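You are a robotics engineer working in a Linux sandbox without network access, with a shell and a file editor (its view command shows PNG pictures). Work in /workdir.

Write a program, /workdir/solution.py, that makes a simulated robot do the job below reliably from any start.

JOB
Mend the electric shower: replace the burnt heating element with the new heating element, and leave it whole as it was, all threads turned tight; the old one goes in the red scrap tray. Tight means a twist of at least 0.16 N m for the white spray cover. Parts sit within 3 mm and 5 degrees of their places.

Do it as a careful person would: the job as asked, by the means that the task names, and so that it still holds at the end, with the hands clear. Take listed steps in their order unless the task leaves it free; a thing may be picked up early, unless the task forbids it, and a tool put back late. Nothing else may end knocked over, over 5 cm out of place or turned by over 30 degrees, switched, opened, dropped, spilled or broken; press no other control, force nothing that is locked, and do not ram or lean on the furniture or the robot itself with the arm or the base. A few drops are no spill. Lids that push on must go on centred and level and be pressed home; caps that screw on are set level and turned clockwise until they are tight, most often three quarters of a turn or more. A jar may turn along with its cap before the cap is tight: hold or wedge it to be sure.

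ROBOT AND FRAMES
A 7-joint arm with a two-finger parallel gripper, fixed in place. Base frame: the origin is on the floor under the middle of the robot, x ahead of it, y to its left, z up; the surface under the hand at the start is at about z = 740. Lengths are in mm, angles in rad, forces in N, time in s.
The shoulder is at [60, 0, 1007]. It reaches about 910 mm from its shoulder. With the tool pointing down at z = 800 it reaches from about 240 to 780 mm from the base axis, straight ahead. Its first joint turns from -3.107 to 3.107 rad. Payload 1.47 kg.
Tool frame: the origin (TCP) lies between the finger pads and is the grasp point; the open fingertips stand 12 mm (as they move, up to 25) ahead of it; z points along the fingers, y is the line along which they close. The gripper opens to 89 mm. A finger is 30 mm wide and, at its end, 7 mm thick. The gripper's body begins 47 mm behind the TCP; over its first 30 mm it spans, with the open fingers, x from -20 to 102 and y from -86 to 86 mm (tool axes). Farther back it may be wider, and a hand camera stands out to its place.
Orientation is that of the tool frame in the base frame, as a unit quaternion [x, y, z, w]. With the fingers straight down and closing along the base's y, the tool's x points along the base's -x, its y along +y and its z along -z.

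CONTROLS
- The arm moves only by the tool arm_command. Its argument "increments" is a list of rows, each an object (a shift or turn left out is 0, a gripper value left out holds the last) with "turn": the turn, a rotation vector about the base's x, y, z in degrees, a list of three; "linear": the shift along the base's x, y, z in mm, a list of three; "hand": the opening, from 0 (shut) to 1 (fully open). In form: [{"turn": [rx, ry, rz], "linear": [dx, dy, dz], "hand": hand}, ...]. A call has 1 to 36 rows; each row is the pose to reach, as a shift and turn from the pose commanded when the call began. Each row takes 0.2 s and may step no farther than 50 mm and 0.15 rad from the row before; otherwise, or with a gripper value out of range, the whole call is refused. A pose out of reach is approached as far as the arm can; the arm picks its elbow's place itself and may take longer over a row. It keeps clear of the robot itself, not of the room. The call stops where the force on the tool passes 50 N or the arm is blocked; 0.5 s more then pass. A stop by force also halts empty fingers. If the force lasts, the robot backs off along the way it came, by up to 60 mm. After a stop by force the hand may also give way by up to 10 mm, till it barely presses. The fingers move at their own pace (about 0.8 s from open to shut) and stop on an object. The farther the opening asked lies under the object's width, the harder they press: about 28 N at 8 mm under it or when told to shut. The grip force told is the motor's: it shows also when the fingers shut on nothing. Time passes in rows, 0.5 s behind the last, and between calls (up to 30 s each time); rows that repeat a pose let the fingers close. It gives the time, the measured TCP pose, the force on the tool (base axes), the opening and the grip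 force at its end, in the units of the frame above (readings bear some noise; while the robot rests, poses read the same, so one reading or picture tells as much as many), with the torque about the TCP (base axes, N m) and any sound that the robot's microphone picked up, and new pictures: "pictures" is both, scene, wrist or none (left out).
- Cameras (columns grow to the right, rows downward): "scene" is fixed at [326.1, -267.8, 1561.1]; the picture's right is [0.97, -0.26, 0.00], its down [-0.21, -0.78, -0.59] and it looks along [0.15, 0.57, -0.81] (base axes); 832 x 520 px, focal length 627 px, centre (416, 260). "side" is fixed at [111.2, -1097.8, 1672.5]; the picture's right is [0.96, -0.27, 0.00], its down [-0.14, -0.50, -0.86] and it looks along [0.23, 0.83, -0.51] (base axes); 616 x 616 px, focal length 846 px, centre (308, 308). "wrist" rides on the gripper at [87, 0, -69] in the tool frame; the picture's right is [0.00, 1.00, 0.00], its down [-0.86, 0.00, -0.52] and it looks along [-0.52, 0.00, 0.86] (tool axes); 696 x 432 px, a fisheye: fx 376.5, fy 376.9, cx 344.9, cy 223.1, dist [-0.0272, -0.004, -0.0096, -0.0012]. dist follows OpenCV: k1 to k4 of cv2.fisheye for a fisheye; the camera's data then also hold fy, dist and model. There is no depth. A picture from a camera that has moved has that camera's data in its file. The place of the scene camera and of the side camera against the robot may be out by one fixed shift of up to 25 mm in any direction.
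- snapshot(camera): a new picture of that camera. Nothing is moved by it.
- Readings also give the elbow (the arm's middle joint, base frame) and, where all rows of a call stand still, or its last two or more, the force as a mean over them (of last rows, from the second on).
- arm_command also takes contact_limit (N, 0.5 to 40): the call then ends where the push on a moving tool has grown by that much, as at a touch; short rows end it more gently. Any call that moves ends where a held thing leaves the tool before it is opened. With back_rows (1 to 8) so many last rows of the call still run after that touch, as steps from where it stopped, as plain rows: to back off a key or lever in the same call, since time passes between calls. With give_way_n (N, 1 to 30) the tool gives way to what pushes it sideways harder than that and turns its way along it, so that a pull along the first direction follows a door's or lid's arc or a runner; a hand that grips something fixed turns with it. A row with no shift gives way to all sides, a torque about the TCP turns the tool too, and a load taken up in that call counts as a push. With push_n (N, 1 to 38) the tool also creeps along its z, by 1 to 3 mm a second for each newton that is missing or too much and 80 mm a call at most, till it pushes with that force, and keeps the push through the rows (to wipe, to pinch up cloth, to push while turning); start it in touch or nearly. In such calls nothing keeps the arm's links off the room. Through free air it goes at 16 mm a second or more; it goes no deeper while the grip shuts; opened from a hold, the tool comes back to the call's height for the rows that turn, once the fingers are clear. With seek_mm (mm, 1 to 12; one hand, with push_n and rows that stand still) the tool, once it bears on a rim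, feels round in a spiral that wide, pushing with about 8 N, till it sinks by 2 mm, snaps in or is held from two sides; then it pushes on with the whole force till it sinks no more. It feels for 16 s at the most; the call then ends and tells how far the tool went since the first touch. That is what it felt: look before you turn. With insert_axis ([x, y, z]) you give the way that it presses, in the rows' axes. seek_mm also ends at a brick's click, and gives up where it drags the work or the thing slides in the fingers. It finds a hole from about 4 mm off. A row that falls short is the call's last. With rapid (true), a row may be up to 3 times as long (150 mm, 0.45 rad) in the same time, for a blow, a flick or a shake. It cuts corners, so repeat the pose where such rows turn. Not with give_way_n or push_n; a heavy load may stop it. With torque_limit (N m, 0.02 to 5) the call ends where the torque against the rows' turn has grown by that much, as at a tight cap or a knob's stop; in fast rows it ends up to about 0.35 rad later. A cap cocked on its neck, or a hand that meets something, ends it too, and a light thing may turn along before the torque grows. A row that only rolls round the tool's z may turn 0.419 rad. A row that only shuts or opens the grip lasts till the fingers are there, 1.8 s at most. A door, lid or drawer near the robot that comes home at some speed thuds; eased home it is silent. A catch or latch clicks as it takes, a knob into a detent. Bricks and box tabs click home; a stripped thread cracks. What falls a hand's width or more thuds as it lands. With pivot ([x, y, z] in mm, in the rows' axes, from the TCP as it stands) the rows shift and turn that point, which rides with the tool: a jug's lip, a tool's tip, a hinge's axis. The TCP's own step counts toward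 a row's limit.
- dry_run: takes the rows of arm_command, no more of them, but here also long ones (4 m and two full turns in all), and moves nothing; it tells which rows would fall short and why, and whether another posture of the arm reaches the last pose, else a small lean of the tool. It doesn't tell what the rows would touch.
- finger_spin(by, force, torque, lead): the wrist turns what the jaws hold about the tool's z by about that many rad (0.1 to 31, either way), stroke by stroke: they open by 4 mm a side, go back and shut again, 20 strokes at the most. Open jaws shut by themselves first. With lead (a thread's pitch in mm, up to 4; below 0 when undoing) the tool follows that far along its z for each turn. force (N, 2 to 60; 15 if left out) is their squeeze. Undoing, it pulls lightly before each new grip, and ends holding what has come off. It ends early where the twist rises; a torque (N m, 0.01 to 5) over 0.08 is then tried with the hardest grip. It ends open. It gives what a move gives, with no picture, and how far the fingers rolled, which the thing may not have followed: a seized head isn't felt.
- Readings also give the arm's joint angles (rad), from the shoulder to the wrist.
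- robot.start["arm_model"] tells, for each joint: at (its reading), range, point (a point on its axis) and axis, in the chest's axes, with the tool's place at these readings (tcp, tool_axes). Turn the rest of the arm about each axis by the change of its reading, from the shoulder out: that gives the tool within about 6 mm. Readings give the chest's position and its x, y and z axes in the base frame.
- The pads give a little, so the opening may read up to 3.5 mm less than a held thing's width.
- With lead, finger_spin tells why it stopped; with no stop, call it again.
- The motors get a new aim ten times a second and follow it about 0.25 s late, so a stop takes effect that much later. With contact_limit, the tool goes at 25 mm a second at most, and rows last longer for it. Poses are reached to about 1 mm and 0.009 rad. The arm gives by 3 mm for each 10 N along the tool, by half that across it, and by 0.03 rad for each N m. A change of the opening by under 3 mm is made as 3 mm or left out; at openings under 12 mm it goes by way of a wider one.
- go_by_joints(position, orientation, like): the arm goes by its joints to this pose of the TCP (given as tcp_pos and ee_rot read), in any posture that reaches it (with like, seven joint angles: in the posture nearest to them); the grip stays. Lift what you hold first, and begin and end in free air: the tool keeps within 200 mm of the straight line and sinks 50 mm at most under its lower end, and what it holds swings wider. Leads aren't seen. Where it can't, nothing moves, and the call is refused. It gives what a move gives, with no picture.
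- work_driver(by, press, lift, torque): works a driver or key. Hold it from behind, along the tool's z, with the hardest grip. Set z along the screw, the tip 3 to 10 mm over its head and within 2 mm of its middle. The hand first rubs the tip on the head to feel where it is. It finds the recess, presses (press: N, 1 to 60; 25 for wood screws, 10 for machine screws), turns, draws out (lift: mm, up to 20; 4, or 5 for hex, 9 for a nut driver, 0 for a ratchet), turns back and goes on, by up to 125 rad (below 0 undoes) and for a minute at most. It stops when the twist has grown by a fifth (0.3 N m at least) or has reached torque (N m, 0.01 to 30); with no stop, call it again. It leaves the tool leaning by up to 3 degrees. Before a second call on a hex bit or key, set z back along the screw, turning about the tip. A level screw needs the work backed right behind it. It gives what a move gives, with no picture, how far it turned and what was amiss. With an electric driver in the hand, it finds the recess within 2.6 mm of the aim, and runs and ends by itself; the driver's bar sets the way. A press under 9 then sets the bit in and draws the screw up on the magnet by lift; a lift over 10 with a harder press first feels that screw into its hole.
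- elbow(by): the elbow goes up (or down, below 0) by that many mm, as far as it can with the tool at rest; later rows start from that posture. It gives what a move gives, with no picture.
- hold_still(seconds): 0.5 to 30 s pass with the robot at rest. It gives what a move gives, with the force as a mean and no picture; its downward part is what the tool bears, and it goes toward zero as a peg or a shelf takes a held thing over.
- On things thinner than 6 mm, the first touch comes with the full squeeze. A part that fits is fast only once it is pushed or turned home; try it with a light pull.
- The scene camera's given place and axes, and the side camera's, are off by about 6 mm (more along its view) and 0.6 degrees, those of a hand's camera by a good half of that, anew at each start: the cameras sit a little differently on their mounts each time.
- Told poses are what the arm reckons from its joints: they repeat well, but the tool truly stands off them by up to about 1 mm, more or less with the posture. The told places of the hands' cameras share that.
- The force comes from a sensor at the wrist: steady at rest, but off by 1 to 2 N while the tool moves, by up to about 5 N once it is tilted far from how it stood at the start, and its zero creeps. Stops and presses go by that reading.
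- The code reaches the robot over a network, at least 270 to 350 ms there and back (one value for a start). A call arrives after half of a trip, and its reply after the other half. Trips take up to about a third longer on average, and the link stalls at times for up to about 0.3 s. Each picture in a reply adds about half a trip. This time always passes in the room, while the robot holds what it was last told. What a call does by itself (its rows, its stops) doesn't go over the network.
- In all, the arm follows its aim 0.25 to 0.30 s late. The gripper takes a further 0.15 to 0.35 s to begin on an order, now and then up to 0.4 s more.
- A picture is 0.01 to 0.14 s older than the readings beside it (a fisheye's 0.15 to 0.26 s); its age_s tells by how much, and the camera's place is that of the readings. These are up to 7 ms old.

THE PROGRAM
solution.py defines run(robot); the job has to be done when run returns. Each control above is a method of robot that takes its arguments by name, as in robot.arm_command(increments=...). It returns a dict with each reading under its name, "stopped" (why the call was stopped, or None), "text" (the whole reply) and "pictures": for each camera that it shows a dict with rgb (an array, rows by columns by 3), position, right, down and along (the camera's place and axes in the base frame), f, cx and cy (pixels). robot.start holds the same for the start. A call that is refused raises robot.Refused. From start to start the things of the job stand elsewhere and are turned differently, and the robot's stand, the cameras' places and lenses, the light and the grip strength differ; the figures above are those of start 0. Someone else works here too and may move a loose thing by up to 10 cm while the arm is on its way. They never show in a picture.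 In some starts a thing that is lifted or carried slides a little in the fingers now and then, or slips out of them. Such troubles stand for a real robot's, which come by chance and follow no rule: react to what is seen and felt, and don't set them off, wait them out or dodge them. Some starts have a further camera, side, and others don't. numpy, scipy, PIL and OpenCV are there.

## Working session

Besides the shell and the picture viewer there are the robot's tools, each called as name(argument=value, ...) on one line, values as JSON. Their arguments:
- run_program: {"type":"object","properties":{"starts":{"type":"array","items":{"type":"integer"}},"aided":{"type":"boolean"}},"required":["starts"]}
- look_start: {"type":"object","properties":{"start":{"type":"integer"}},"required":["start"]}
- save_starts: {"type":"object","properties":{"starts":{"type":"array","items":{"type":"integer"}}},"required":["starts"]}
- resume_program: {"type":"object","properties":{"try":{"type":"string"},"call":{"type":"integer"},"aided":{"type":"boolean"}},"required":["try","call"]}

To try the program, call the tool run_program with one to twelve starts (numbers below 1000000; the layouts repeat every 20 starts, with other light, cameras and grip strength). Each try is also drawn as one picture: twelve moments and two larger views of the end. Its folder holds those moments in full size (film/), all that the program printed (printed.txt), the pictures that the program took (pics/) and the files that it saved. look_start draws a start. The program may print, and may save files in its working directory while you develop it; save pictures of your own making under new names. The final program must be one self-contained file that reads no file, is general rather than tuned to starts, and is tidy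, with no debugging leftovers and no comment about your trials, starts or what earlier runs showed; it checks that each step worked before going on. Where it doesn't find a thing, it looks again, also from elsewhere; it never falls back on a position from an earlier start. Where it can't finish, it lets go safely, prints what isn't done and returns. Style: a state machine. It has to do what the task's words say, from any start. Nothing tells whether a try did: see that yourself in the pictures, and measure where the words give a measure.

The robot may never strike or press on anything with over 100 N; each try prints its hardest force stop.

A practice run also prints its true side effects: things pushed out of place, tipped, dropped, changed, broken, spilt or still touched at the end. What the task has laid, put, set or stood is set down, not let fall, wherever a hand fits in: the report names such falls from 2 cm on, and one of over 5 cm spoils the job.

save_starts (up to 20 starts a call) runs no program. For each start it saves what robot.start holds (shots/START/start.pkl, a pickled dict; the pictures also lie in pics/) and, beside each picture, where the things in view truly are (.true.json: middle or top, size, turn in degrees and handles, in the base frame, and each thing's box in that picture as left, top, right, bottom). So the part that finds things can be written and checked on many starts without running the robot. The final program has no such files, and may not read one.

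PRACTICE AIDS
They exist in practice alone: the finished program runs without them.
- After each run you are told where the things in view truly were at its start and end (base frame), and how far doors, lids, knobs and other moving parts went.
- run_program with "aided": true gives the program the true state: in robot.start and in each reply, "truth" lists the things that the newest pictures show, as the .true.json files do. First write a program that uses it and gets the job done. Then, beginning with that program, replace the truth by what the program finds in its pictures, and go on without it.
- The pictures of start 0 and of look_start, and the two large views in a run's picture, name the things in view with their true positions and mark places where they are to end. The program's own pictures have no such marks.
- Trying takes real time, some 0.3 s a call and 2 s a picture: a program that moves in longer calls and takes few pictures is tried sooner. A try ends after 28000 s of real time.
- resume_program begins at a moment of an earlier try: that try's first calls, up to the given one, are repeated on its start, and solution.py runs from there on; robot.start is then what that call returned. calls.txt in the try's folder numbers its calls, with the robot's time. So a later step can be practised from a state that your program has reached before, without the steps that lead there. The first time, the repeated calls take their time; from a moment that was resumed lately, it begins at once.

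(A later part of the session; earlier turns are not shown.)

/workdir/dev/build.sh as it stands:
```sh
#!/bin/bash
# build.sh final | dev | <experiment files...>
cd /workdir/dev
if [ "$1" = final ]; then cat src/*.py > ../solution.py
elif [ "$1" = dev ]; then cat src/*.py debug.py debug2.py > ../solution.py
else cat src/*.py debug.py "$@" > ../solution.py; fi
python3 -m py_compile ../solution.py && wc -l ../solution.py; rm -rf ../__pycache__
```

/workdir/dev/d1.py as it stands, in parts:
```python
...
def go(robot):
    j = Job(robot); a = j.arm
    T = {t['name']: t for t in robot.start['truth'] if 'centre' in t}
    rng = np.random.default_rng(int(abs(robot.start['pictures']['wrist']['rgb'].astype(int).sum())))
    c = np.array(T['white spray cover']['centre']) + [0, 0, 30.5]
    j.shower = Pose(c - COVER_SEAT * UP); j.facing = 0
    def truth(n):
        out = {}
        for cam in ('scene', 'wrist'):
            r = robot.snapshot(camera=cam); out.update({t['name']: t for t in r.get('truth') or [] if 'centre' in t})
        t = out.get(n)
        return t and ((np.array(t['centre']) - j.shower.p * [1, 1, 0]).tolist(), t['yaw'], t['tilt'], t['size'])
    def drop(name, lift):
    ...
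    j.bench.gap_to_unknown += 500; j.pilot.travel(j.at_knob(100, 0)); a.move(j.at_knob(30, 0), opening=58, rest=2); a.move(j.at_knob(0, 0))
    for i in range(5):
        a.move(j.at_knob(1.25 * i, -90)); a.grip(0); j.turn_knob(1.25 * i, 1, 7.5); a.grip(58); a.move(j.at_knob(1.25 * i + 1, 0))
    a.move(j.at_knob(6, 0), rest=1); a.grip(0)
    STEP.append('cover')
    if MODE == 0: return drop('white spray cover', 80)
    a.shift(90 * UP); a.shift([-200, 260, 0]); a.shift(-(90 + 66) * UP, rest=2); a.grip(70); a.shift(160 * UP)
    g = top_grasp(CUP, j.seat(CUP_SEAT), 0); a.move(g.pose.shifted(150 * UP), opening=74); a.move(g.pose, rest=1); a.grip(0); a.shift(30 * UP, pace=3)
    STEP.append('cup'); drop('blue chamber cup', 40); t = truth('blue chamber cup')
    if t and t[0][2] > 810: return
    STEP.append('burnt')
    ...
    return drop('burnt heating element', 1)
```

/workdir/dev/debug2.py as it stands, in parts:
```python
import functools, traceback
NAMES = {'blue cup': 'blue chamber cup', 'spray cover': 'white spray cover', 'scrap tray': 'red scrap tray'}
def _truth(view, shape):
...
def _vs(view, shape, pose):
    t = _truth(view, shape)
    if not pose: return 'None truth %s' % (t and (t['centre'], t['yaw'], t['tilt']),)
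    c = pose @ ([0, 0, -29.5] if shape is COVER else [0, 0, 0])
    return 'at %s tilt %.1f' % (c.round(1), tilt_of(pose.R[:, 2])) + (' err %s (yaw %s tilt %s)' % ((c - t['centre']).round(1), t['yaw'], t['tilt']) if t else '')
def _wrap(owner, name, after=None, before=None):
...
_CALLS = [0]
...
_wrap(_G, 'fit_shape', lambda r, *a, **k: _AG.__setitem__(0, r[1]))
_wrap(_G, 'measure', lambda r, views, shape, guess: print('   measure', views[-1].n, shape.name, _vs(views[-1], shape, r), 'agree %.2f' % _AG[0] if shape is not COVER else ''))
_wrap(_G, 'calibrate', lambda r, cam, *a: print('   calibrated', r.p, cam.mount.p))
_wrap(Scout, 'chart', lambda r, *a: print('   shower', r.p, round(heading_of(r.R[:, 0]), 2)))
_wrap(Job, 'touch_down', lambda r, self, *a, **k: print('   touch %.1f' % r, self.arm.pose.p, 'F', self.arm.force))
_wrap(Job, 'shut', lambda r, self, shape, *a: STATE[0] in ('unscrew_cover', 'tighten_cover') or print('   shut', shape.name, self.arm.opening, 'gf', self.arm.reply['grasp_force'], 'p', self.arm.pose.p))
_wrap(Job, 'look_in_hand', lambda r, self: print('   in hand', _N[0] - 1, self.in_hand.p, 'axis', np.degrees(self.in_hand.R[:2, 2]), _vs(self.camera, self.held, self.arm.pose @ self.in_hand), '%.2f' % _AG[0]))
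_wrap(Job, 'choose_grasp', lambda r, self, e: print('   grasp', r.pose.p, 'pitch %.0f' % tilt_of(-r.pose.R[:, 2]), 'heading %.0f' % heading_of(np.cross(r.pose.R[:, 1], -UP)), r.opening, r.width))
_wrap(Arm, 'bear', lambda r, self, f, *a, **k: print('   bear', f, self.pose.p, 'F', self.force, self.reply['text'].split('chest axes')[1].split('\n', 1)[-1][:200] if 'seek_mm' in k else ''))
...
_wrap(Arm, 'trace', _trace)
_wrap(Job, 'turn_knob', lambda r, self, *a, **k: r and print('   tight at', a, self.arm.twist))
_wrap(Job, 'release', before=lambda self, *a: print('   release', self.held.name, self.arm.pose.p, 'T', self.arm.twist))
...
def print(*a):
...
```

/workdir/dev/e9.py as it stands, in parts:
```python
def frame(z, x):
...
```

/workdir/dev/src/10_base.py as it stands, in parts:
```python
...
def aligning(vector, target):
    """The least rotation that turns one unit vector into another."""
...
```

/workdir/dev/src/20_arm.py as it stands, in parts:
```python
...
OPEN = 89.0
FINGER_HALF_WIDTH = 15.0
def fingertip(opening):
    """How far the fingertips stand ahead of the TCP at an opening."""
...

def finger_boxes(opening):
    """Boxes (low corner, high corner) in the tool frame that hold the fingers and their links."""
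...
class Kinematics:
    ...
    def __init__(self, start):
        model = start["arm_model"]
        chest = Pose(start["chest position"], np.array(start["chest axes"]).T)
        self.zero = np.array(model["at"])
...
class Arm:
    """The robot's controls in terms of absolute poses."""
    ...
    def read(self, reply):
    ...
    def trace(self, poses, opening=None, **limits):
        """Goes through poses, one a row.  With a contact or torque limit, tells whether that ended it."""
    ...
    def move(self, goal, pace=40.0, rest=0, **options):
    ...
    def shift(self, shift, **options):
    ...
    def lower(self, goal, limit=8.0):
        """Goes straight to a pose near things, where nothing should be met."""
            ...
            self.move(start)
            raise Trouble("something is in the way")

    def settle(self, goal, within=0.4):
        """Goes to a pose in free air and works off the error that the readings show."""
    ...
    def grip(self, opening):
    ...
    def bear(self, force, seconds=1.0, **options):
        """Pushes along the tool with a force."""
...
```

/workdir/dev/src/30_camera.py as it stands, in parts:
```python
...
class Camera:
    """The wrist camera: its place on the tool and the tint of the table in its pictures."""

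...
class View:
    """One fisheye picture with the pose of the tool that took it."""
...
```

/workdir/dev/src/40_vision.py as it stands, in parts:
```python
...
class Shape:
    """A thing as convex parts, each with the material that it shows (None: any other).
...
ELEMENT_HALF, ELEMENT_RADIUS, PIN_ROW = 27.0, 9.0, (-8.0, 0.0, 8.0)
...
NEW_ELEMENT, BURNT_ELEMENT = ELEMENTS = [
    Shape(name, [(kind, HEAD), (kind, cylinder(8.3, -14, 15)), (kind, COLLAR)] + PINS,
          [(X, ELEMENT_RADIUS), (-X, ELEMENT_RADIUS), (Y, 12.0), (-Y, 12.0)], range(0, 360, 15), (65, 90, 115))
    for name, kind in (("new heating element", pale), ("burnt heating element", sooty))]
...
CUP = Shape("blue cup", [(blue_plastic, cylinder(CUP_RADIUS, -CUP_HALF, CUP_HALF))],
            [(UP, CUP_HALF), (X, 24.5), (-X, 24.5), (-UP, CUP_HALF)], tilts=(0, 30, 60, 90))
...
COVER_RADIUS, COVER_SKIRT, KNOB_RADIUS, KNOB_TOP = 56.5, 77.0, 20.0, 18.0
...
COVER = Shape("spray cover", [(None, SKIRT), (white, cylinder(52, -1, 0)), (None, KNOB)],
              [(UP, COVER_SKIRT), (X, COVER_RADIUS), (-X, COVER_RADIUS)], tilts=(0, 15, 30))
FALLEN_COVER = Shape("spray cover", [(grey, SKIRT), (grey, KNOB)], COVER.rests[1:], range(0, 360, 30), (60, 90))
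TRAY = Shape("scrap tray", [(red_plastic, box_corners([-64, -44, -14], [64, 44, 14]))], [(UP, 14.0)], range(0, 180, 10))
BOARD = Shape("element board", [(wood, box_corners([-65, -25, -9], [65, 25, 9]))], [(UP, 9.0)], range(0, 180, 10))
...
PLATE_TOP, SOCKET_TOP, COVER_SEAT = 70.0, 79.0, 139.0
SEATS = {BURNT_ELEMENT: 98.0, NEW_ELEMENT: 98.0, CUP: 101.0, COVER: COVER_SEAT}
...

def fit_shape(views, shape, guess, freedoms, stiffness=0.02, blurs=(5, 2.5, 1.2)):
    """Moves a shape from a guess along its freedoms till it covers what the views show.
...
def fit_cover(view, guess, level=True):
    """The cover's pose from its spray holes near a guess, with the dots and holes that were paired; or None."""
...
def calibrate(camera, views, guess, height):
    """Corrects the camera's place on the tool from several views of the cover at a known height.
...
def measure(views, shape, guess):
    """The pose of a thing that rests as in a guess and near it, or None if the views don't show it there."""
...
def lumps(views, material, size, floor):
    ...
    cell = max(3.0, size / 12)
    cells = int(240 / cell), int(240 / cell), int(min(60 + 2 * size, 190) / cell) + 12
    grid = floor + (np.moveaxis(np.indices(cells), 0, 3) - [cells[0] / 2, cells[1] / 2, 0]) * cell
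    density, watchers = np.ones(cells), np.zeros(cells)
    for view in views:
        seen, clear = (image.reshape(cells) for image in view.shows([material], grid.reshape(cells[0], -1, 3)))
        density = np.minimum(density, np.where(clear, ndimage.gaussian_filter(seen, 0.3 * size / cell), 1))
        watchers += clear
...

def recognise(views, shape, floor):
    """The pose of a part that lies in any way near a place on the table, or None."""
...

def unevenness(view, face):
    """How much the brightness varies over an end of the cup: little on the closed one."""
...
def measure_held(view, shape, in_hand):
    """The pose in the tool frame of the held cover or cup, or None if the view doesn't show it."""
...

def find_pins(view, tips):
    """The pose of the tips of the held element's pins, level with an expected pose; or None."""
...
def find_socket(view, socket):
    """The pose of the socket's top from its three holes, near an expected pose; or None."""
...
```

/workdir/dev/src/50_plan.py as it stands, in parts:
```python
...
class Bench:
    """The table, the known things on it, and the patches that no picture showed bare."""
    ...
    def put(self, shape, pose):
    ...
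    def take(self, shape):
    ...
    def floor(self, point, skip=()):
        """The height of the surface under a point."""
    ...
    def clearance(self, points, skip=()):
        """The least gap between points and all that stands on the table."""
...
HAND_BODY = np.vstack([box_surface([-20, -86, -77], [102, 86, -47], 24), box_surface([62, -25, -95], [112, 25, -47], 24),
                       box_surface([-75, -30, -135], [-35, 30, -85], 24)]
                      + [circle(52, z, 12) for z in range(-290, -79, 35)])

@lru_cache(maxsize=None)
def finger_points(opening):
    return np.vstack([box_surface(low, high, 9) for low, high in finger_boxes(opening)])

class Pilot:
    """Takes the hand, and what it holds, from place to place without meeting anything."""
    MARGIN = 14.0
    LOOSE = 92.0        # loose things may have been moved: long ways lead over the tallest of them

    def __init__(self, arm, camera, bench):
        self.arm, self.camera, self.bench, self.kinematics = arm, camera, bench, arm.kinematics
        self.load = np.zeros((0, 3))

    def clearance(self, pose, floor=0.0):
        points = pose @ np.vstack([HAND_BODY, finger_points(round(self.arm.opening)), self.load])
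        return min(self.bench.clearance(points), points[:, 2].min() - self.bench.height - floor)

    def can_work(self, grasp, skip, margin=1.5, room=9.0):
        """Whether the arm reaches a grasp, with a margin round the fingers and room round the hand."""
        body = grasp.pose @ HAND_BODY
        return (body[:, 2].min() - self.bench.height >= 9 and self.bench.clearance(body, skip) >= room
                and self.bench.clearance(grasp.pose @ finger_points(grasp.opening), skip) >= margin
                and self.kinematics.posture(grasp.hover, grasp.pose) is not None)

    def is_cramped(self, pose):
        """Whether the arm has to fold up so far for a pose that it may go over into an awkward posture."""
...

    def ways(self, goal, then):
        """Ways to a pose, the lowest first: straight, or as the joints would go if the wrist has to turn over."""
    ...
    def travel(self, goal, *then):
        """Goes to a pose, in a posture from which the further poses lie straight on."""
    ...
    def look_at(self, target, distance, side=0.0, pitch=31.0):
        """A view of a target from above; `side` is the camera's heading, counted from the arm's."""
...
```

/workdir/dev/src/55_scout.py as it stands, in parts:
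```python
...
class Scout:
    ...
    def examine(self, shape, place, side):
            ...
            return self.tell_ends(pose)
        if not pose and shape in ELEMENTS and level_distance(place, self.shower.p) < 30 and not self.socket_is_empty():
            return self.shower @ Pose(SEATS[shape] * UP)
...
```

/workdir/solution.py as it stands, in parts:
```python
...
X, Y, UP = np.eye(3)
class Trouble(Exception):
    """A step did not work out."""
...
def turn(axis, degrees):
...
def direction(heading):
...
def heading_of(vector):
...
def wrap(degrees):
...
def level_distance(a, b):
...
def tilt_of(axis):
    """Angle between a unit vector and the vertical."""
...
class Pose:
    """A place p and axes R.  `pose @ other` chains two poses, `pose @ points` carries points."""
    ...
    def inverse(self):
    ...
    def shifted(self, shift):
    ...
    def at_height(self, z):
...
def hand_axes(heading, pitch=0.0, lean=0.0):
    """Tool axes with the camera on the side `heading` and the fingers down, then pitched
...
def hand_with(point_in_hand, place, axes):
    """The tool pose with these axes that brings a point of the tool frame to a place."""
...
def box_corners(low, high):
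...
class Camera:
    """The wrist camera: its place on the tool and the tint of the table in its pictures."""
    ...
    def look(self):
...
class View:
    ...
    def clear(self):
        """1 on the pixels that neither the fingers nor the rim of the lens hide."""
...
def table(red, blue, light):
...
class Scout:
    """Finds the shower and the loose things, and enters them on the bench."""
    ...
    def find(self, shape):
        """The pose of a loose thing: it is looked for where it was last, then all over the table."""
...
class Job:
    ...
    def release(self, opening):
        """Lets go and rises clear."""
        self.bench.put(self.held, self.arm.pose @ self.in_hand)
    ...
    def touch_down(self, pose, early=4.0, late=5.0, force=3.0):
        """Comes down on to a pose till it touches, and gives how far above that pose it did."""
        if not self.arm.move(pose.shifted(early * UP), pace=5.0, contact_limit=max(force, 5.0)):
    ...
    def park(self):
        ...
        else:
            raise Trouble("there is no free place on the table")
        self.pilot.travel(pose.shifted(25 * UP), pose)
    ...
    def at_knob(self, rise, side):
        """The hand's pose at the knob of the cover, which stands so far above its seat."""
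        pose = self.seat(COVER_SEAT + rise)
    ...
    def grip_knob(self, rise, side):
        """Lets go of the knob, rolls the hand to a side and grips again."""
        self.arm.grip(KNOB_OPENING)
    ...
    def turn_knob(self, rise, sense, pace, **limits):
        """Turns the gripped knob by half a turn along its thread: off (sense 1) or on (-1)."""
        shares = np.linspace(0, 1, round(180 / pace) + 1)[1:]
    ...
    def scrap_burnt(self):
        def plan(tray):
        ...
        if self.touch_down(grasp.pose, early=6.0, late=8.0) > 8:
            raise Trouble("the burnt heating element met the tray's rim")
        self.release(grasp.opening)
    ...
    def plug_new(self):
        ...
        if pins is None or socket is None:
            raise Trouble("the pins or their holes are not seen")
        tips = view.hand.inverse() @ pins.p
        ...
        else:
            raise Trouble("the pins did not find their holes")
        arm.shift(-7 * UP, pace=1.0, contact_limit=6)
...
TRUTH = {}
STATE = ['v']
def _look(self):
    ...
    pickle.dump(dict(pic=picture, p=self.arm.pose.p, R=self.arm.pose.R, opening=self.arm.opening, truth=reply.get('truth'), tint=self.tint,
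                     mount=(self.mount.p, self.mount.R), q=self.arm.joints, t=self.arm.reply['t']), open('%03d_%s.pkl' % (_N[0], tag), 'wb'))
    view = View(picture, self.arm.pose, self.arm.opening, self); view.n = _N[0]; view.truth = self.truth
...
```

```bash
cd /workdir/dev; cat > src/58_grip.py <<'E'


# ---------------------------------------------------------------- ways to grip

HOVER = 60.0            # distance from a grip at which the hand takes a last look
KNOB_OPENING = 58
PLUG_PITCH = 55.0       # an element taken off the table at this pitch can be stood up by turning the wrist


class Grasp:
    """A pose of the hand at a thing, with the opening before the grip and the width gripped.

    The hand comes from the direction `way`.  With `feel`, it first touches the surface 2 mm under its
    fingertips.  A part that is held `ready` can go straight on to the shower.
    """

    def __init__(self, pose, opening, width=0.0, cost=0.0, way=UP, feel=False, ready=False):
        self.pose, self.opening, self.width, self.cost, self.feel, self.ready = pose, opening, width, cost, feel, ready
        self.hover = pose.shifted(HOVER * way)


def reaching(spot, axes, width, normal, depth):
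    """The hand's pose with its pads at a spot and its fingertips so deep beyond that, against a normal."""
    tip = fingertip(width)
    pose = hand_with([-11 * np.clip(2 * axes[:, 0] @ normal, -1, 1), 0, tip - 5.5], spot, axes)
    foremost = np.min((pose @ fingertip_corners(width) - spot) @ normal)
    return pose.shifted(-(depth + foremost) * normal)


def axial_grasp(shape, pose, axes, cost=0.0):
    """Across the axis of the cover's knob, of the cup or of an element that stands."""
    axis = pose.R[:, 2]
    ready = axes[:, 2] @ axis < -0.995
    if shape is COVER:
        hand = reaching(pose @ (11 * UP), axes, 2 * KNOB_RADIUS, axis, 7.2)
        return Grasp(hand, KNOB_OPENING, 2 * KNOB_RADIUS, cost, way=-axes[:, 2], ready=ready)
    rise, opening, width = (12.0, 74, 50) if shape is CUP else (7.5, 44, 20)
    return Grasp(reaching(pose @ (rise * UP), axes, width, UP, 10.0), opening, width, cost, ready=ready)


def round_grasps(shape, pose, facing):
    """Grips at the cover or the cup: the more in line with its axis, the better."""
    axis = pose.R[:, 2]
    standing = abs(axis[2]) > 0.998
    headings = facing + np.array([0, 45, -45, 90, -90, 135, -135]) if standing else heading_of(-axis) + np.array([0, 180])
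    for heading, limit in itertools.product(headings, (55, 45, 35, 20)):
        in_line = -np.degrees(np.arctan2(axis @ direction(heading), axis[2]))
        for pitch in (limit, -limit) if standing and axis[2] < 0 else [np.clip(in_line, -limit, limit)]:
            cost = abs(wrap(in_line - pitch)) / 25 + abs(wrap(heading - facing)) / 400 + (pitch < -19)
            yield axial_grasp(shape, pose, hand_axes(heading, pitch), cost)


def element_grasps(element, bench):
    """Grips at an element that lies: the one for plugging it in, then others across it and from end to end."""

    def grasp(spot, heading, pitch, opening, width, cost, ready=False):
        place, axes = element @ spot, hand_axes(heading_of(-element.R[:, 2]) + heading, pitch)
        depth = place[2] - bench.floor(place, ELEMENTS) - 2
        slant = tilt_of(abs(element.R.T @ axes[:, 2])[::-1])
        cost += 0 if ready else slant / 25 + 3 * (slant > 65)
        return Grasp(reaching(place, axes, width, UP, min(depth, 10)), opening, width, cost, feel=depth < 12, ready=ready)

    if abs(element.R[2, 0]) > 0.999 and element.p[2] < bench.height + ELEMENT_RADIUS + 2:
        yield grasp(21 * UP, 0, PLUG_PITCH, 38, 20, -2, ready=True)
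    across = [(21 * UP, 0, 38, 20, 0), (12 * UP, 0, 38, 20, 0.5), (21 * UP, 0, 29, 20, 2), (-10 * UP, 0, 42, 24, 2)]
    lengthwise = [(side * Y, 90, 68, 54, 2 + abs(side) / 5) for side in (0, -4, 4, -8, 8)]
    for (spot, heading, *rest), flip, pitch in itertools.product(across + lengthwise, (0, 180), (0, 20, -20, 35, -35, 50)):
        yield grasp(spot, heading + flip, pitch, *rest)
E
cat > src/60_job.py <<'E'


# ---------------------------------------------------------------- handling the parts

THREAD_LENGTH, THREAD_PITCH = 6.0, 2.5
TIGHT = 0.27            # N m, well over the 0.16 N m asked for


class Fitter:
    """What the hand can do with the part that is being worked on."""

    def __init__(self, robot):
        self.arm = Arm(robot)
        self.camera = Camera(self.arm)
        self.bench = Bench(740.0)
        self.pilot = Pilot(self.arm, self.camera, self.bench)
        self.scout = Scout(self.pilot)
        self.part = self.in_hand = None

    @property
    def facing(self):
        return heading_of(self.scout.shower.R[:, 0])

    def on_axis(self, height):
        """A pose on the shower's axis, so high over the table."""
        return self.scout.shower @ Pose(height * UP)

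    # ---- taking

    def grasps(self, pose):
        return element_grasps(pose, self.bench) if self.part in ELEMENTS else round_grasps(self.part, pose, self.facing)

    def best(self, grasps):
        """The workable grasp that costs the least and leaves the fingers the most room."""
        def rank(grasp):
            return grasp.cost - min(8, self.bench.clearance(grasp.pose @ finger_points(grasp.opening), [self.part]))

        for grasp in sorted(grasps, key=rank):
            if self.pilot.can_work(grasp, [self.part]):
                return grasp
        raise Trouble(f"there is no room for the hand with the {self.part.name}")

    def approach(self, plan):
        """Goes over the part, makes sure of its pose and puts the open fingers round it.  Gives pose and grasp."""
        expected = self.bench.poses[self.part]
        grasp = plan(expected)
        self.pilot.travel(grasp.hover, grasp.pose)
        pose = measure([self.camera.look()], self.part, expected) or self.scout.find(self.part)
        self.bench.put(self.part, pose)
        if level_distance(pose.p, expected.p) > 8:
            raise Trouble(f"the {self.part.name} has moved")
        grasp = plan(pose)
        self.pilot.travel(grasp.hover, grasp.pose)
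        self.arm.grip(grasp.opening)
        if grasp.feel:
            gap = 2 - (fingertip(grasp.width) - fingertip(grasp.opening)) * grasp.pose.R[2, 2]
            if abs(self.touch_down(grasp.pose.shifted(-gap * UP))) > 4:
                raise Trouble(f"the fingers did not get down beside the {self.part.name}")
            self.arm.shift(gap * UP)
        else:
            self.arm.lower(grasp.pose)
        return pose, grasp

    def shut(self, width):
        self.arm.grip(0)
        if not -8 < self.arm.opening - width < 5:
            raise Trouble(f"the grip missed the {self.part.name}")
        self.arm.holding = True

    def carry(self, in_hand):
        """Notes that the part now goes with the hand, in this pose of the tool frame."""
        if self.part not in ELEMENTS:
            in_hand = Pose(in_hand.p, aligning(-UP, in_hand.R[:, 2]) @ turn(X, 180))
        self.in_hand, self.pilot.load = in_hand, in_hand @ self.part.points
        self.bench.take(self.part)

    def look_in_hand(self):
        """Measures how the cover or the cup sits in the fingers, and tells whether it could."""
        seen = self.part not in ELEMENTS and measure_held(self.camera.look(), self.part, self.in_hand)
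        if seen:
            self.carry(seen)
        return bool(seen)

    # ---- putting

    def pitches(self):
        """The hand's pitch for each way in which the held part could rest, the usual way first."""
        ups = [self.in_hand.R @ up for up, _ in self.part.rests]
        return [float(np.degrees(np.arctan2(up[0], -up[2]))) for up in ups if abs(up[1]) < 0.7]

    def put_down(self, spot, heading, pitch, cost=0.0):
        """The grasp in which the held part has come down on a spot."""
        axes = hand_axes(heading, pitch)
        lowest = min((self.pilot.load @ axes[2]).min(), (fingertip_corners(self.arm.opening) @ axes[2]).min() - 2)
        pose = hand_with(self.in_hand.p, spot, axes).at_height(spot[2] - lowest)
        return Grasp(pose, round(self.arm.opening) + 20, cost=cost + 3 * self.pilot.is_cramped(pose))

    def out_of_the_way(self, place, distance):
        """Whether a place is so far from where there is other work to do."""
        work = [self.scout.shower, self.bench.poses.get(NEW_ELEMENT)]
        return all(level_distance(place, pose.p) > distance for pose in work if pose)

    def parking(self):
        """A spot on the table, a heading and a pitch for putting the held part down so that it is easy to take again."""
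        spots = [spot for spot in self.bench.spots(near=self.scout.shower @ (-150 * X), room=130) if self.out_of_the_way(spot, 240)]
        for pitch, spot in itertools.product((pitch for pitch in self.pitches() if abs(pitch) < 70), spots):
            bearing = self.arm.kinematics.bearing(spot)
            sides = [70, -70, 110, -110, 30, -30, 150, -150, 0]
            for heading in [self.facing] * (self.part not in ELEMENTS) + [bearing + side for side in sides]:
                first = self.put_down(spot, heading, pitch)
                if self.pilot.is_roomy(first) and self.pilot.is_roomy(
                        min(self.grasps(first.pose @ self.in_hand), key=lambda grasp: grasp.cost)):
                    return spot, heading
        raise Trouble("there is no free place on the table")

    def touch_down(self, pose, early=4.0, late=5.0, force=3.0):
        """Comes down on to a pose till it touches, and gives how far above that pose it did."""
        if not self.arm.move(pose.shifted(early * UP), pace=5.0, contact_limit=max(force, 5.0)):
            if not self.arm.move(pose.shifted(-late * UP), pace=1.5, contact_limit=force, rest=1):
                return -late
        return self.arm.pose.p[2] - pose.p[2]

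    def release(self):
        """Lets go and rises clear."""
        arm = self.arm
        if self.in_hand:
            self.bench.put(self.part, arm.pose @ self.in_hand)
        self.in_hand, self.pilot.load = None, NOTHING
        arm.grip(min(arm.opening + 20, OPEN))
        arm.shift(np.clip(self.bench.height + 300 - arm.pose.p[2], 0, HOVER) * UP)
        arm.aim = arm.pose
        arm.grip(OPEN)

    # ---- work on the shower

    def feel_top(self, height, within=4.0):
        """Touches the top of what stands on the shower's axis, at about a height, with shut fingers.  Gives the true height."""
        pose = Pose(self.on_axis(0).p, hand_axes(self.facing)).at_height(height + fingertip(0))
        self.pilot.travel(pose.shifted(45 * UP), pose)
        self.arm.move(pose.shifted((within + 12) * UP), opening=0, rest=3)
        if abs(self.touch_down(pose, early=within, late=within + 1, force=2.0)) > within:
            raise Trouble(f"the {self.part.name} is not at its place on the shower")
        return self.arm.pose.p[2] - fingertip(0)

    def at_knob(self, rise, side):
        """The hand's pose at the knob of the cover, which stands so far above its seat."""
        cover = self.on_axis(COVER_SEAT + rise)
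        return axial_grasp(COVER, cover, hand_axes(self.arm.kinematics.bearing(cover.p) + side)).pose

    def approach_knob(self):
        """Puts the open fingers round the knob of the cover on the shower, and gives how far that is above its seat."""
        cover, _ = self.approach(lambda pose: axial_grasp(COVER, pose, hand_axes(self.facing)))
        return float(np.clip(cover.p[2] - self.on_axis(COVER_SEAT).p[2], 0, THREAD_LENGTH))

    def grip_knob(self, rise, side):
        """Lets go of the knob, rolls the hand to a side and grips again."""
        self.arm.grip(KNOB_OPENING)
        self.arm.move(self.at_knob(rise, 0))
        self.arm.settle(self.at_knob(rise, side))
        self.shut(2 * KNOB_RADIUS)

    def turn_knob(self, rise, sense, pace, **limits):
        """Turns the gripped knob by half a turn along its thread: off (sense 1) or on (-1)."""
        shares = np.linspace(0, 1, round(180 / pace) + 1)[1:]
        return self.arm.trace([self.at_knob(rise + sense * share * THREAD_PITCH / 2, sense * (180 * share - 90))
                               for share in shares], **limits)

    def find_holes(self, socket, tips, axes):
        """Looks at the pins over the socket and taps round for the holes.

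        `tips` is where the pins end in the tool frame.  Gives None once they are in, else a better idea of that place."""
        arm = self.arm
        arm.settle(hand_with(tips, socket @ (9 * UP), axes))
        view = self.camera.look()
        pins, socket = find_pins(view, Pose(view.hand @ tips, socket.R)), find_socket(view, socket)
        if pins is None or socket is None:
            raise Trouble("the pins or their holes are not seen")
        tips = view.hand.inverse() @ pins.p
        spots = np.array(list(itertools.product(np.arange(-3.0, 5.1, 0.25), np.arange(-1.0, 1.1, 0.25))))
        belief = np.exp(-0.5 * np.sum(((spots - PIN_LEAD) / [1.3, 0.35]) ** 2, axis=1))
        for _ in range(9):
            x, y = spots[belief.argmax()]
            arm.settle(hand_with(tips, socket @ [x, y, 3.0], axes))
            arm.move(hand_with(tips, socket @ [x, y, -4.5], axes), pace=1.0, contact_limit=3.0, rest=1)
            tapped = socket.inverse() @ arm.pose @ tips
            if tapped[2] < -3.0:
                return None
            arm.shift(3 * UP)
            if abs(tapped[2]) > 1.6:
                break
            belief *= 1 - 0.9 * np.exp(-np.sum(((spots - tapped[:2]) / 0.7) ** 2, axis=1))
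        return tips - axes.T @ UP * tapped[2]


# ---------------------------------------------------------------- the state machine

# The steps in their order: the part, whether it goes on, and the step in words.
STEPS = ((COVER, False, "taking the spray cover off"),
         (CUP, False, "taking the blue cup off"),
         (BURNT_ELEMENT, False, "putting the burnt heating element into the scrap tray"),
         (NEW_ELEMENT, True, "plugging the new heating element in"),
         (CUP, True, "putting the blue cup back on"),
         (COVER, True, "screwing the spray cover on tight"))
PATIENCE = 16           # decisions and troubles that one step may take


class Job(Fitter):
    """Each state does something, checks it and gives the next state.

    survey -> gauge -> advance -> decide, and then for each step
        off:  unscrew | pull | pick -> park | scrap -> (locate) -> decide -> advance
        on:   pick -> (park -> locate -> decide -> pick) -> plug | set_on -> press | tighten -> inspect -> advance
    Any trouble leads to recover, and so to a fresh look for the part.
    """

    def __init__(self, robot):
        super().__init__(robot)
        self.part, self.fitting, self.step, self.tries = COVER, False, -1, 0
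        self.tops, self.trouble = {}, None

    def run(self):
        state = self.survey
        while state:
            try:
                state = state()
            except (Trouble, self.arm.robot.Refused) as trouble:
                self.trouble, self.tries = trouble, self.tries + 1
                state = self.recover if self.tries < PATIENCE else self.give_up

    def is_seated(self, pose):
        off = self.on_axis(SEATS[self.part]).inverse() @ pose
        return level_distance(off.p, UP) < 6 and -4 < off.p[2] < 9 and tilt_of(off.R[:, 2]) < (3 if self.part is COVER else 8)

    def is_put_away(self, pose):
        if self.part is BURNT_ELEMENT:
            return TRAY in self.bench.poses and all(abs(self.bench.poses[TRAY].inverse() @ pose.p) < [54, 34, 10])
        standing = tilt_of(pose.R[:, 2]) < 5 and abs(pose.p[2] - self.bench.height - self.part.lying.p[2]) < 5
        return standing and self.out_of_the_way(pose.p, 200)

    # ---- states that steer

    def survey(self):
        self.scout.survey(side=(0, 40, -40)[self.tries % 3])
        return self.gauge

    def gauge(self):
        """Feels the height of the cover and corrects the camera on it."""
        self.tops[COVER] = self.feel_top(self.on_axis(COVER_SEAT + KNOB_TOP).p[2], within=12.0)
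        self.arm.shift(40 * UP, opening=OPEN)
        self.scout.calibrate(self.tops[COVER] - KNOB_TOP)
        for part in (CUP, BURNT_ELEMENT):
            self.bench.put(part, self.on_axis(SEATS[part]))
        return self.advance

    def advance(self):
        self.step, self.tries = self.step + 1, 0
        if self.step == len(STEPS):
            print("The shower is mended.")
            return None
        self.part, self.fitting, _ = STEPS[self.step]
        return self.locate if self.part is NEW_ELEMENT else self.decide

    def locate(self):
        self.scout.find(self.part)
        return self.decide

    def decide(self):
        """Chooses the next state by where the part is."""
        self.tries += 1
        if self.tries > PATIENCE:
            raise Trouble(f"the {self.part.name} does not get to its place")
        pose = self.bench.poses[self.part]
        if self.is_seated(pose):
            if self.part is COVER:
                return self.tighten if self.fitting else self.unscrew
            return self.press if self.fitting else self.pull
        return self.advance if not self.fitting and self.is_put_away(pose) else self.pick

    def recover(self):
        """Puts down what is still in the hand, or gets the hand clear and looks again."""
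        if self.in_hand and self.arm.holding:
            self.arm.shift(20 * UP)
            return self.park
        self.release()
        return self.locate if self.step >= 0 else self.survey

    def give_up(self):
        with contextlib.suppress(Trouble, self.arm.robot.Refused):
            if self.in_hand and self.arm.holding:
                self.touch_down(self.put_down(np.r_[(self.arm.pose @ self.in_hand).p[:2], self.bench.height], 0, 0).pose)
        with contextlib.suppress(Trouble, self.arm.robot.Refused):
            self.release()
        print(f"Stopped: {self.trouble}.  Not done:", "; ".join(words for *_, words in STEPS[max(self.step, 0):]))

    # ---- states that take a part

    def unscrew(self):
        rise = self.approach_knob()
        for _ in range(9):
            self.grip_knob(rise, -90)
            if rise > THREAD_LENGTH - 0.7:
                in_hand = self.arm.pose.inverse() @ self.on_axis(COVER_SEAT + rise)
                if not self.arm.shift(8 * UP, pace=2.0, contact_limit=8):
                    self.carry(in_hand)
                    return self.park
                self.arm.move(self.at_knob(rise, -90))
            self.turn_knob(rise, 1, pace=7.5)
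            rise = min(rise + THREAD_PITCH / 2, THREAD_LENGTH)
        raise Trouble("the spray cover does not come off its thread")

    def pull(self):
        """Notes the height of the cup or the burnt element, and pulls it off the shower."""
        half, seat = self.part.points[:, 2].max(), self.on_axis(SEATS[self.part])
        top = self.feel_top(seat.p[2] + half)
        self.tops.setdefault(self.part, top)
        self.arm.shift(20 * UP)
        pose = seat.at_height(top - half)
        grasp = axial_grasp(self.part, pose, hand_axes(self.facing))
        self.arm.grip(grasp.opening)
        self.arm.lower(grasp.pose)
        self.shut(grasp.width)
        self.carry(self.arm.pose.inverse() @ pose)
        self.arm.shift(30 * UP, pace=3.0, rest=1)
        return self.park if self.part is CUP else self.scrap

    def pick(self):
        """Takes the loose part, however it lies."""
        pose, grasp = self.approach(lambda pose: self.best(self.grasps(pose)))
        self.shut(grasp.width)
        self.carry(grasp.pose.inverse() @ pose)
        self.arm.shift(40 * UP, pace=20.0)
        if self.part is BURNT_ELEMENT:
            return self.scrap
        if not (self.fitting and grasp.ready):
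            return self.park
        return self.plug if self.part is NEW_ELEMENT else self.set_on

    # ---- states that put it somewhere

    def park(self):
        """Puts the part on a free spot of the table, the right way up if the grip allows it."""
        spot, heading, pitch = self.parking()
        pose = self.put_down(spot, heading, pitch).pose
        self.pilot.travel(pose.shifted(35 * UP), pose)
        seen = self.look_in_hand()
        pitch = min(self.pitches(), key=lambda now: abs(now - pitch))
        early = self.touch_down(self.put_down(spot, heading, pitch).pose, late=10.0)
        if early > 30:
            raise Trouble("something is in the way")
        self.release()
        return self.decide if seen and abs(early) < 4 and abs(pitch) < 10 else self.locate

    def scrap(self):
        """Lays the burnt element in the tray, as flat as the grip allows."""
        tray, pitch = self.scout.find(TRAY), np.clip(min(self.pitches(), key=abs), -50, 50)
        pose = self.best(self.put_down(tray @ (TRAY_FLOOR * UP), heading_of(tray.R[:, 0]) + side, pitch, abs(np.sin(np.radians(side))))
                         for side in range(0, 360, 15)).pose
        self.pilot.travel(pose.shifted(45 * UP), pose)
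        if self.touch_down(pose, early=6.0, late=10.0) > 14:
            raise Trouble("the burnt heating element met the tray's rim")
        self.release()
        self.scout.find(TRAY)
        return self.locate

    def plug(self):
        """Stands the new element up and puts its pins into the socket."""
        socket, axes = self.on_axis(SOCKET_TOP), hand_axes(self.facing + 180, PLUG_PITCH - 90)
        tips = self.in_hand @ (-ELEMENT_HALF * UP)
        # A touch on the flat plate beside the socket tells how low the pins hang.
        beside = hand_with(tips, socket @ [0, 36, PLATE_TOP - SOCKET_TOP], axes)
        self.pilot.travel(beside.shifted(40 * UP), beside)
        tips = tips - axes.T @ UP * self.touch_down(beside, early=14.0, late=8.0)
        self.arm.shift(18 * UP)
        for _ in range(3):
            tips = self.find_holes(socket, tips, axes)
            if tips is None:
                self.arm.shift(-7 * UP, pace=1.0, contact_limit=6)
                self.release()
                self.bench.put(NEW_ELEMENT, self.on_axis(SEATS[NEW_ELEMENT]))
                return self.press
        raise Trouble("the pins did not find their holes")

    def set_on(self):
        """Sets the cup or the cover on the shower, centred and level."""
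        place = self.on_axis(SEATS[self.part] + (THREAD_LENGTH if self.part is COVER else 1.0)).p

        def seated():
            return hand_with(self.in_hand.p, place, hand_axes(self.facing, self.pitches()[0]))

        self.pilot.travel(seated().shifted(80 * UP), seated())
        if not self.look_in_hand():
            raise Trouble(f"the {self.part.name} is not seen in the hand")
        pose = seated()
        self.arm.settle(pose.at_height(self.arm.aim.p[2]))
        if self.touch_down(pose, early=10.0) > 3:
            self.arm.bear(10, seek_mm=5)
        if abs(self.arm.pose.p[2] - pose.p[2]) > 3:
            raise Trouble(f"the {self.part.name} does not go on")
        self.release()
        return self.tighten if self.part is COVER else self.press

    # ---- states that make it fast

    def press(self):
        """Presses the cup or the new element with the fingertips till its top is as low as it was before."""
        top = self.tops[CUP if self.part is CUP else BURNT_ELEMENT]
        self.feel_top(top)
        for _ in range(3):
            for force in (18, 37):
                self.arm.bear(force, seconds=1.4, give_way_n=1.5)
            self.arm.shift(25 * UP, rest=5)
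            if self.feel_top(top) - top < 0.6:
                self.release()
                return self.advance
        raise Trouble(f"the {self.part.name} does not go home")

    def tighten(self):
        rise = self.approach_knob()
        for _ in range(9):
            self.grip_knob(rise, 90)
            if self.turn_knob(rise - 0.6, -1, pace=4.5, torque_limit=0.2):
                for _ in range(12):
                    self.arm.move(Pose(self.arm.aim.p, turn(UP, -1.5) @ self.arm.aim.R), rest=2)
                    if self.arm.twist > TIGHT:
                        self.release()
                        return self.inspect
            rise = max(rise - THREAD_PITCH / 2, 0)
        self.release()
        return self.start_over

    def inspect(self):
        """Checks that the tight cover is level and as low as it was before."""
        seat = self.on_axis(COVER_SEAT)
        found = fit_cover(self.pilot.look_at(seat.p, 170, 0, 10), seat, level=False)
        if not found:
            raise Trouble("the spray cover is not seen on the shower")
        self.bench.put(COVER, found[0])
        return self.advance if found[0].p[2] - seat.p[2] < 2 and tilt_of(found[0].R[:, 2]) < 2 else self.start_over

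    def start_over(self):
        """Takes off a cover that has not run home on its thread."""
        self.tries += 2
        return self.unscrew


def run(robot):
    Job(robot).run()
E
python3 - <<'E'
def sub(f, old, new):
    s=open(f).read(); assert s.count(old)==1, (f, old, s.count(old)); open(f,'w').write(s.replace(old,new))
sub('src/60_job.py','                    return spot, heading\n','                    return spot, heading, pitch\n')
sub('src/20_arm.py','''def finger_boxes(opening):''','''def fingertip_corners(opening):
    return np.array([[side * FINGER_HALF_WIDTH, 0, fingertip(opening)] for side in (-1, 1)])


def finger_boxes(opening):''')
f='src/50_plan.py'
sub(f,'''    def can_work(self, grasp, skip, margin=1.5, room=9.0):
        """Whether the arm reaches a grasp, with a margin round the fingers and room round the hand."""
        body = grasp.pose @ HAND_BODY
        return (body[:, 2].min() - self.bench.height >= 9 and self.bench.clearance(body, skip) >= room
                and self.bench.clearance(grasp.pose @ finger_points(grasp.opening), skip) >= margin
''','''    def can_work(self, grasp, skip=(), room=9.0):
        """Whether the arm reaches a grasp, with so much room round the hand."""
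        body = grasp.pose @ HAND_BODY
        return (body[:, 2].min() - self.bench.height >= 9 and self.bench.clearance(body) >= room
                and self.bench.clearance(grasp.pose @ finger_points(grasp.opening), skip) >= 1.5
''')
sub(f,'''    def ways(self''','''    def is_roomy(self, grasp):
        return not self.is_cramped(grasp.pose) and self.can_work(grasp, room=30.0)

    def ways(self''')
sub(f,'self.load = np.zeros((0, 3))','self.load = NOTHING')
sub(f,'''

@lru_cache''','''NOTHING = np.zeros((0, 3))


@lru_cache''')
f='src/40_vision.py'
sub(f,'''TRAY = Shape("scrap tray", [(red_plastic, box_corners([-64, -44, -14], [64, 44, 14]))], [(UP, 14.0)], range(0, 180, 10))''',
'''TRAY_FLOOR = -10.0
TRAY_WALLS = [box_corners([60, -44, -14], [64, 44, 14]), box_corners([-64, 40, -14], [64, 44, 14])]
TRAY = Shape("scrap tray", [(red_plastic, box_corners([-64, -44, -14], [64, 44, TRAY_FLOOR]))]
             + [(red_plastic, wall * [side, side, 1]) for wall in TRAY_WALLS for side in (-1, 1)], [(UP, 14.0)], range(0, 180, 10))''')
sub(f,'''def find_pins(view, tips):''','''PIN_LEAD = np.array([1.0, 0.0])     # seen at a slant, the round tips look that much nearer to the camera than they are


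def find_pins(view, tips):''')
E
./build.sh final; python3 -m pyflakes ../solution.py 2>&1 | head
```

```text
1603 ../solution.py
python3.13: No module named pyflakes
```

```bash
cd /workdir/dev; python3 - <<'E'
def sub(f, old, new):
    s=open(f).read(); assert s.count(old)==1, (f, old, s.count(old)); open(f,'w').write(s.replace(old,new))
f='src/60_job.py'
sub(f,'''                self.touch_down(self.put_down(np.r_[(self.arm.pose @ self.in_hand).p[:2], self.bench.height], 0, 0).pose)''',
'''                self.arm.move(self.arm.aim.at_height(self.bench.height), pace=5.0, contact_limit=5.0)''')
sub(f,'''            if self.feel_top(top) - top < 0.6:
                self.release()
''','''            if self.feel_top(top) - top < 0.6:
                self.arm.shift(HOVER * UP, opening=OPEN)
''')
f='src/50_plan.py'
sub(f,'''    LOOSE = 92.0 ''','''    SAG = 14.0          # a load may have slid that far out of the fingers
    LOOSE = 92.0 ''')
sub(f,'''finger_points(round(self.arm.opening)), self.load])''','''finger_points(round(self.arm.opening)), self.load, self.load + [0, 0, self.SAG]])''')
f='src/40_vision.py'
sub(f,'''    cells = int(240 / cell), int(240 / cell), int(min(60 + 2 * size, 190) / cell) + 12
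    grid = floor + (np.moveaxis(np.indices(cells), 0, 3) - [cells[0] / 2, cells[1] / 2, 0]) * cell
''','''    cells = tuple(int(span / cell) for span in (240, 240, 110 + 2.5 * size))
    grid = floor - [120, 120, size] + np.moveaxis(np.indices(cells), 0, 3) * cell
''')
sub(f,'0.3 * size / cell','0.5 * size / cell')
E
cat > debug.py <<'E'

# ======== development hooks
import pickle, sys, time, functools, traceback, builtins
np.set_printoptions(precision=2, suppress=True, linewidth=200)
_N = [0]; STATE = ['v']; _CALLS = [0]; _G = globals(); _AG = [0]; _J = [None]; TRUTH = {}
def _look(self, load=()):
    reply = self.arm.robot.snapshot(camera="wrist"); _CALLS[0] += 1
    picture = reply["pictures"]["wrist"]
    self.truth = {t['name']: t for t in reply.get("truth") or [] if 'centre' in t}; TRUTH.update(self.truth)
    fr = sys._getframe(1)
    while fr.f_code.co_name in ('new', 'look_at', '<listcomp>') and fr.f_back: fr = fr.f_back
    tag = STATE[0] + '-' + fr.f_code.co_name; j = _J[0]
    pickle.dump(dict(pic=picture, p=self.arm.pose.p, R=self.arm.pose.R, opening=self.arm.opening, truth=reply.get('truth'), tint=self.tint, load=load,
                     mount=(self.mount.p, self.mount.R), q=self.arm.joints, t=self.arm.reply['t'], part=j and j.part.name, height=j and j.bench.height,
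                     floor=fr.f_locals.get('floor'), shower=j and j.scout.shower and (j.scout.shower.p, j.scout.shower.R)), open('%03d_%s.pkl' % (_N[0], tag), 'wb'))
    view = View(picture, self.arm.pose, self.arm.opening, self, load); view.n = _N[0]; view.truth = self.truth
    _N[0] += 1
    return view
Camera.look = _look
NAMES = {'blue cup': 'blue chamber cup', 'spray cover': 'white spray cover', 'scrap tray': 'red scrap tray'}
def _truth(view, shape): return view.truth.get(NAMES.get(shape.name, shape.name))
def _vs(view, shape, pose):
    t = _truth(view, shape)
    if not pose: return 'None truth %s' % (t and (t['centre'], t['yaw'], t['tilt']),)
    c = pose @ ([0, 0, -29.5] if shape.name == COVER.name else [0, 0, 0])
    return 'at %s tilt %.1f' % (c.round(1), tilt_of(pose.R[:, 2])) + (' err %s (yaw %s tilt %s)' % ((c - t['centre']).round(1), t['yaw'], t['tilt']) if t else '')
def _wrap(owner, name, after=None, before=None):
    old = getattr(owner, name) if not isinstance(owner, dict) else owner[name]
    @functools.wraps(old)
    def new(*a, **k):
        if before: before(*a, **k)
        r = old(*a, **k)
        if after: after(r, *a, **k)
        return r
    if isinstance(owner, dict): owner[name] = new
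    else: setattr(owner, name, new)
def _state(name):
    old = getattr(Job, name)
    @functools.wraps(old)
    def new(self):
        STATE[0] = name; _J[0] = self
        if name not in ('decide', 'advance'): print('== %s %s t=%.0f call %d' % (name, self.part.name.split()[0], self.arm.reply['t'], _CALLS[0]))
        try: return old(self)
        except (Trouble, self.arm.robot.Refused) as e:
            print('!! %d %s: %s | p %s op %.0f call %d' % (self.step, name, e, self.arm.pose.p.round(), self.arm.opening, _CALLS[0]))
            print('   q', self.arm.joints, [f.name for f in traceback.extract_tb(e.__traceback__) if f.name != 'new'])
            if 'short' in str(e) or 'slipped' in str(e): print('   ', self.arm.reply['text'][-500:].split('elbow')[-1].split('chest pos')[0].replace('\n', ' | '))
            raise
    setattr(Job, name, new)
_names = list(Job.__dict__)
for _n in _names[_names.index('survey'):]:
    if callable(Job.__dict__[_n]) and Job.__dict__[_n].__code__.co_argcount == 1: _state(_n)
def _read(r, self, reply):
    if reply is not self.robot.start: _CALLS[0] += 1
    if 'heard' in reply['text']: print('   HEARD', reply['text'].split('heard:')[1].split('\n')[0], 't', reply['t'], 'call', _CALLS[0], self.pose.p)
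_wrap(Arm, 'read', _read)
_wrap(_G, 'fit_shape', lambda r, *a, **k: _AG.__setitem__(0, r[1]))
_wrap(_G, 'measure', lambda r, views, shape, guess: print('   measure', views[-1].n, shape.name, _vs(views[-1], shape, r), 'agree %.2f' % _AG[0] if shape is not COVER else ''))
_wrap(_G, 'recognise', lambda r, views, shape, floor: print('   recognise', views[0].n, shape.name, _vs(views[0], shape, r), 'agree %.2f' % _AG[0]))
_wrap(_G, 'unevenness', lambda r, view, face: print('   uneven %.3f' % r, view.n, 'face tilt %.0f' % tilt_of(face.R[:, 2])))
_wrap(_G, 'calibrate', lambda r, cam, *a: print('   calibrated', r.p, cam.mount.p))
_wrap(Scout, 'chart', lambda r, self, *a: print('   shower', self.shower.p, round(heading_of(self.shower.R[:, 0]), 2)))
_wrap(Scout, 'socket_is_empty', lambda r, *a: print('   socket empty', r))
_wrap(Pilot, 'unwind', before=lambda self: print('   UNWIND', self.arm.pose.p, self.arm.joints), after=lambda r, self: print('   unwound', self.arm.joints))
_wrap(Fitter, 'touch_down', lambda r, self, *a, **k: print('   touch %.1f' % r, self.arm.pose.p, 'F', self.arm.force))
_wrap(Fitter, 'shut', lambda r, self, *a: STATE[0] in ('unscrew', 'tighten') or print('   shut', self.arm.opening, 'gf', self.arm.reply['grasp_force'], 'p', self.arm.pose.p))
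_wrap(Fitter, 'look_in_hand', lambda r, self: self.part in ELEMENTS or print('   in hand', r, _N[0] - 1, self.in_hand.p, 'pitch %.1f' % self.pitches()[0], _vs(self.camera, self.part, self.arm.pose @ self.in_hand), '%.2f' % _AG[0]))
_wrap(Fitter, 'best', lambda r, self, e: print('   grasp', r.pose.p, 'pitch %.0f' % (np.degrees(np.arcsin(r.pose.R[2, 0]))), 'heading %.0f' % heading_of(np.cross(r.pose.R[:, 1], -UP)), r.opening, r.width, 'cost %.1f' % r.cost, 'feel' * bool(r.feel), 'ready' * bool(r.ready)))
_wrap(Fitter, 'parking', lambda r, self: print('   parking', r[0], 'heading %.0f pitch %.0f' % r[1:]))
_wrap(Arm, 'bear', lambda r, self, f, *a, **k: print('   bear', f, self.pose.p, 'F', self.force, self.reply['text'].split('chest axes')[1].split('\n', 1)[-1][:200] if 'seek_mm' in k else ''))
_wrap(_G, 'find_pins', lambda r, view, e: print('   pins', view.n, None if r is None else (e.inverse() @ r.p, view.hand.inverse() @ r.p), '%.2f' % _AG[0], (lambda t: t and (t['centre'], t['tilt']))(_truth(view, NEW_ELEMENT))))
_wrap(_G, 'find_socket', lambda r, view, s: print('   holes', r and s.inverse() @ r.p))
def _trace(r, self, poses, opening=None, **k):
    if STATE[0] == 'plug' and k.get('contact_limit') in (3, 6):
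        loc = sys._getframe(2).f_back.f_locals
        print('   tap', r, self.pose.p, 'aimed', poses[-1].p, 'F', self.force, (loc['socket'].inverse() @ self.pose @ loc['tips']) if 'belief' in loc else '')
    if len(poses) > 3 and not k and np.linalg.norm(self.pose.p - self.aim.p) > 2: print('   OFF', self.pose.p - self.aim.p, self.force)
_wrap(Arm, 'trace', _trace)
_wrap(Fitter, 'turn_knob', lambda r, self, *a, **k: r and print('   tight at', a, self.arm.twist))
_wrap(Fitter, 'release', before=lambda self, *a: print('   release', self.part.name, self.arm.pose.p, 'T', self.arm.twist))
_wrap(_G, 'fit_cover', lambda r, view, guess, level=True: STATE[0] == 'inspect' and print('   inspect', r and (r[0].p - guess.p, tilt_of(r[0].R[:, 2]))))
def print(*a):
    line = ' '.join(map(str, a)); open('log.txt', 'a').write(line + '\n')
    if line.startswith(('!!', 'Stopped', 'The shower', '##')): builtins.print(line[:200])
E
sed -i 's/debug.py debug2.py/debug.py/' build.sh; cat > sum.sh <<'E'
#!/bin/bash
# summary of the logs of a batch
for r in /workdir/runs/$1_*; do echo "-- $(basename $r) $(grep '^==' $r/log.txt | tail -1)"; grep -E "${2:-^!!|##|UNWIND}" $r/log.txt | cut -c1-${3:-170}; done
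E
./build.sh dev
```

```text
1688 ../solution.py
```

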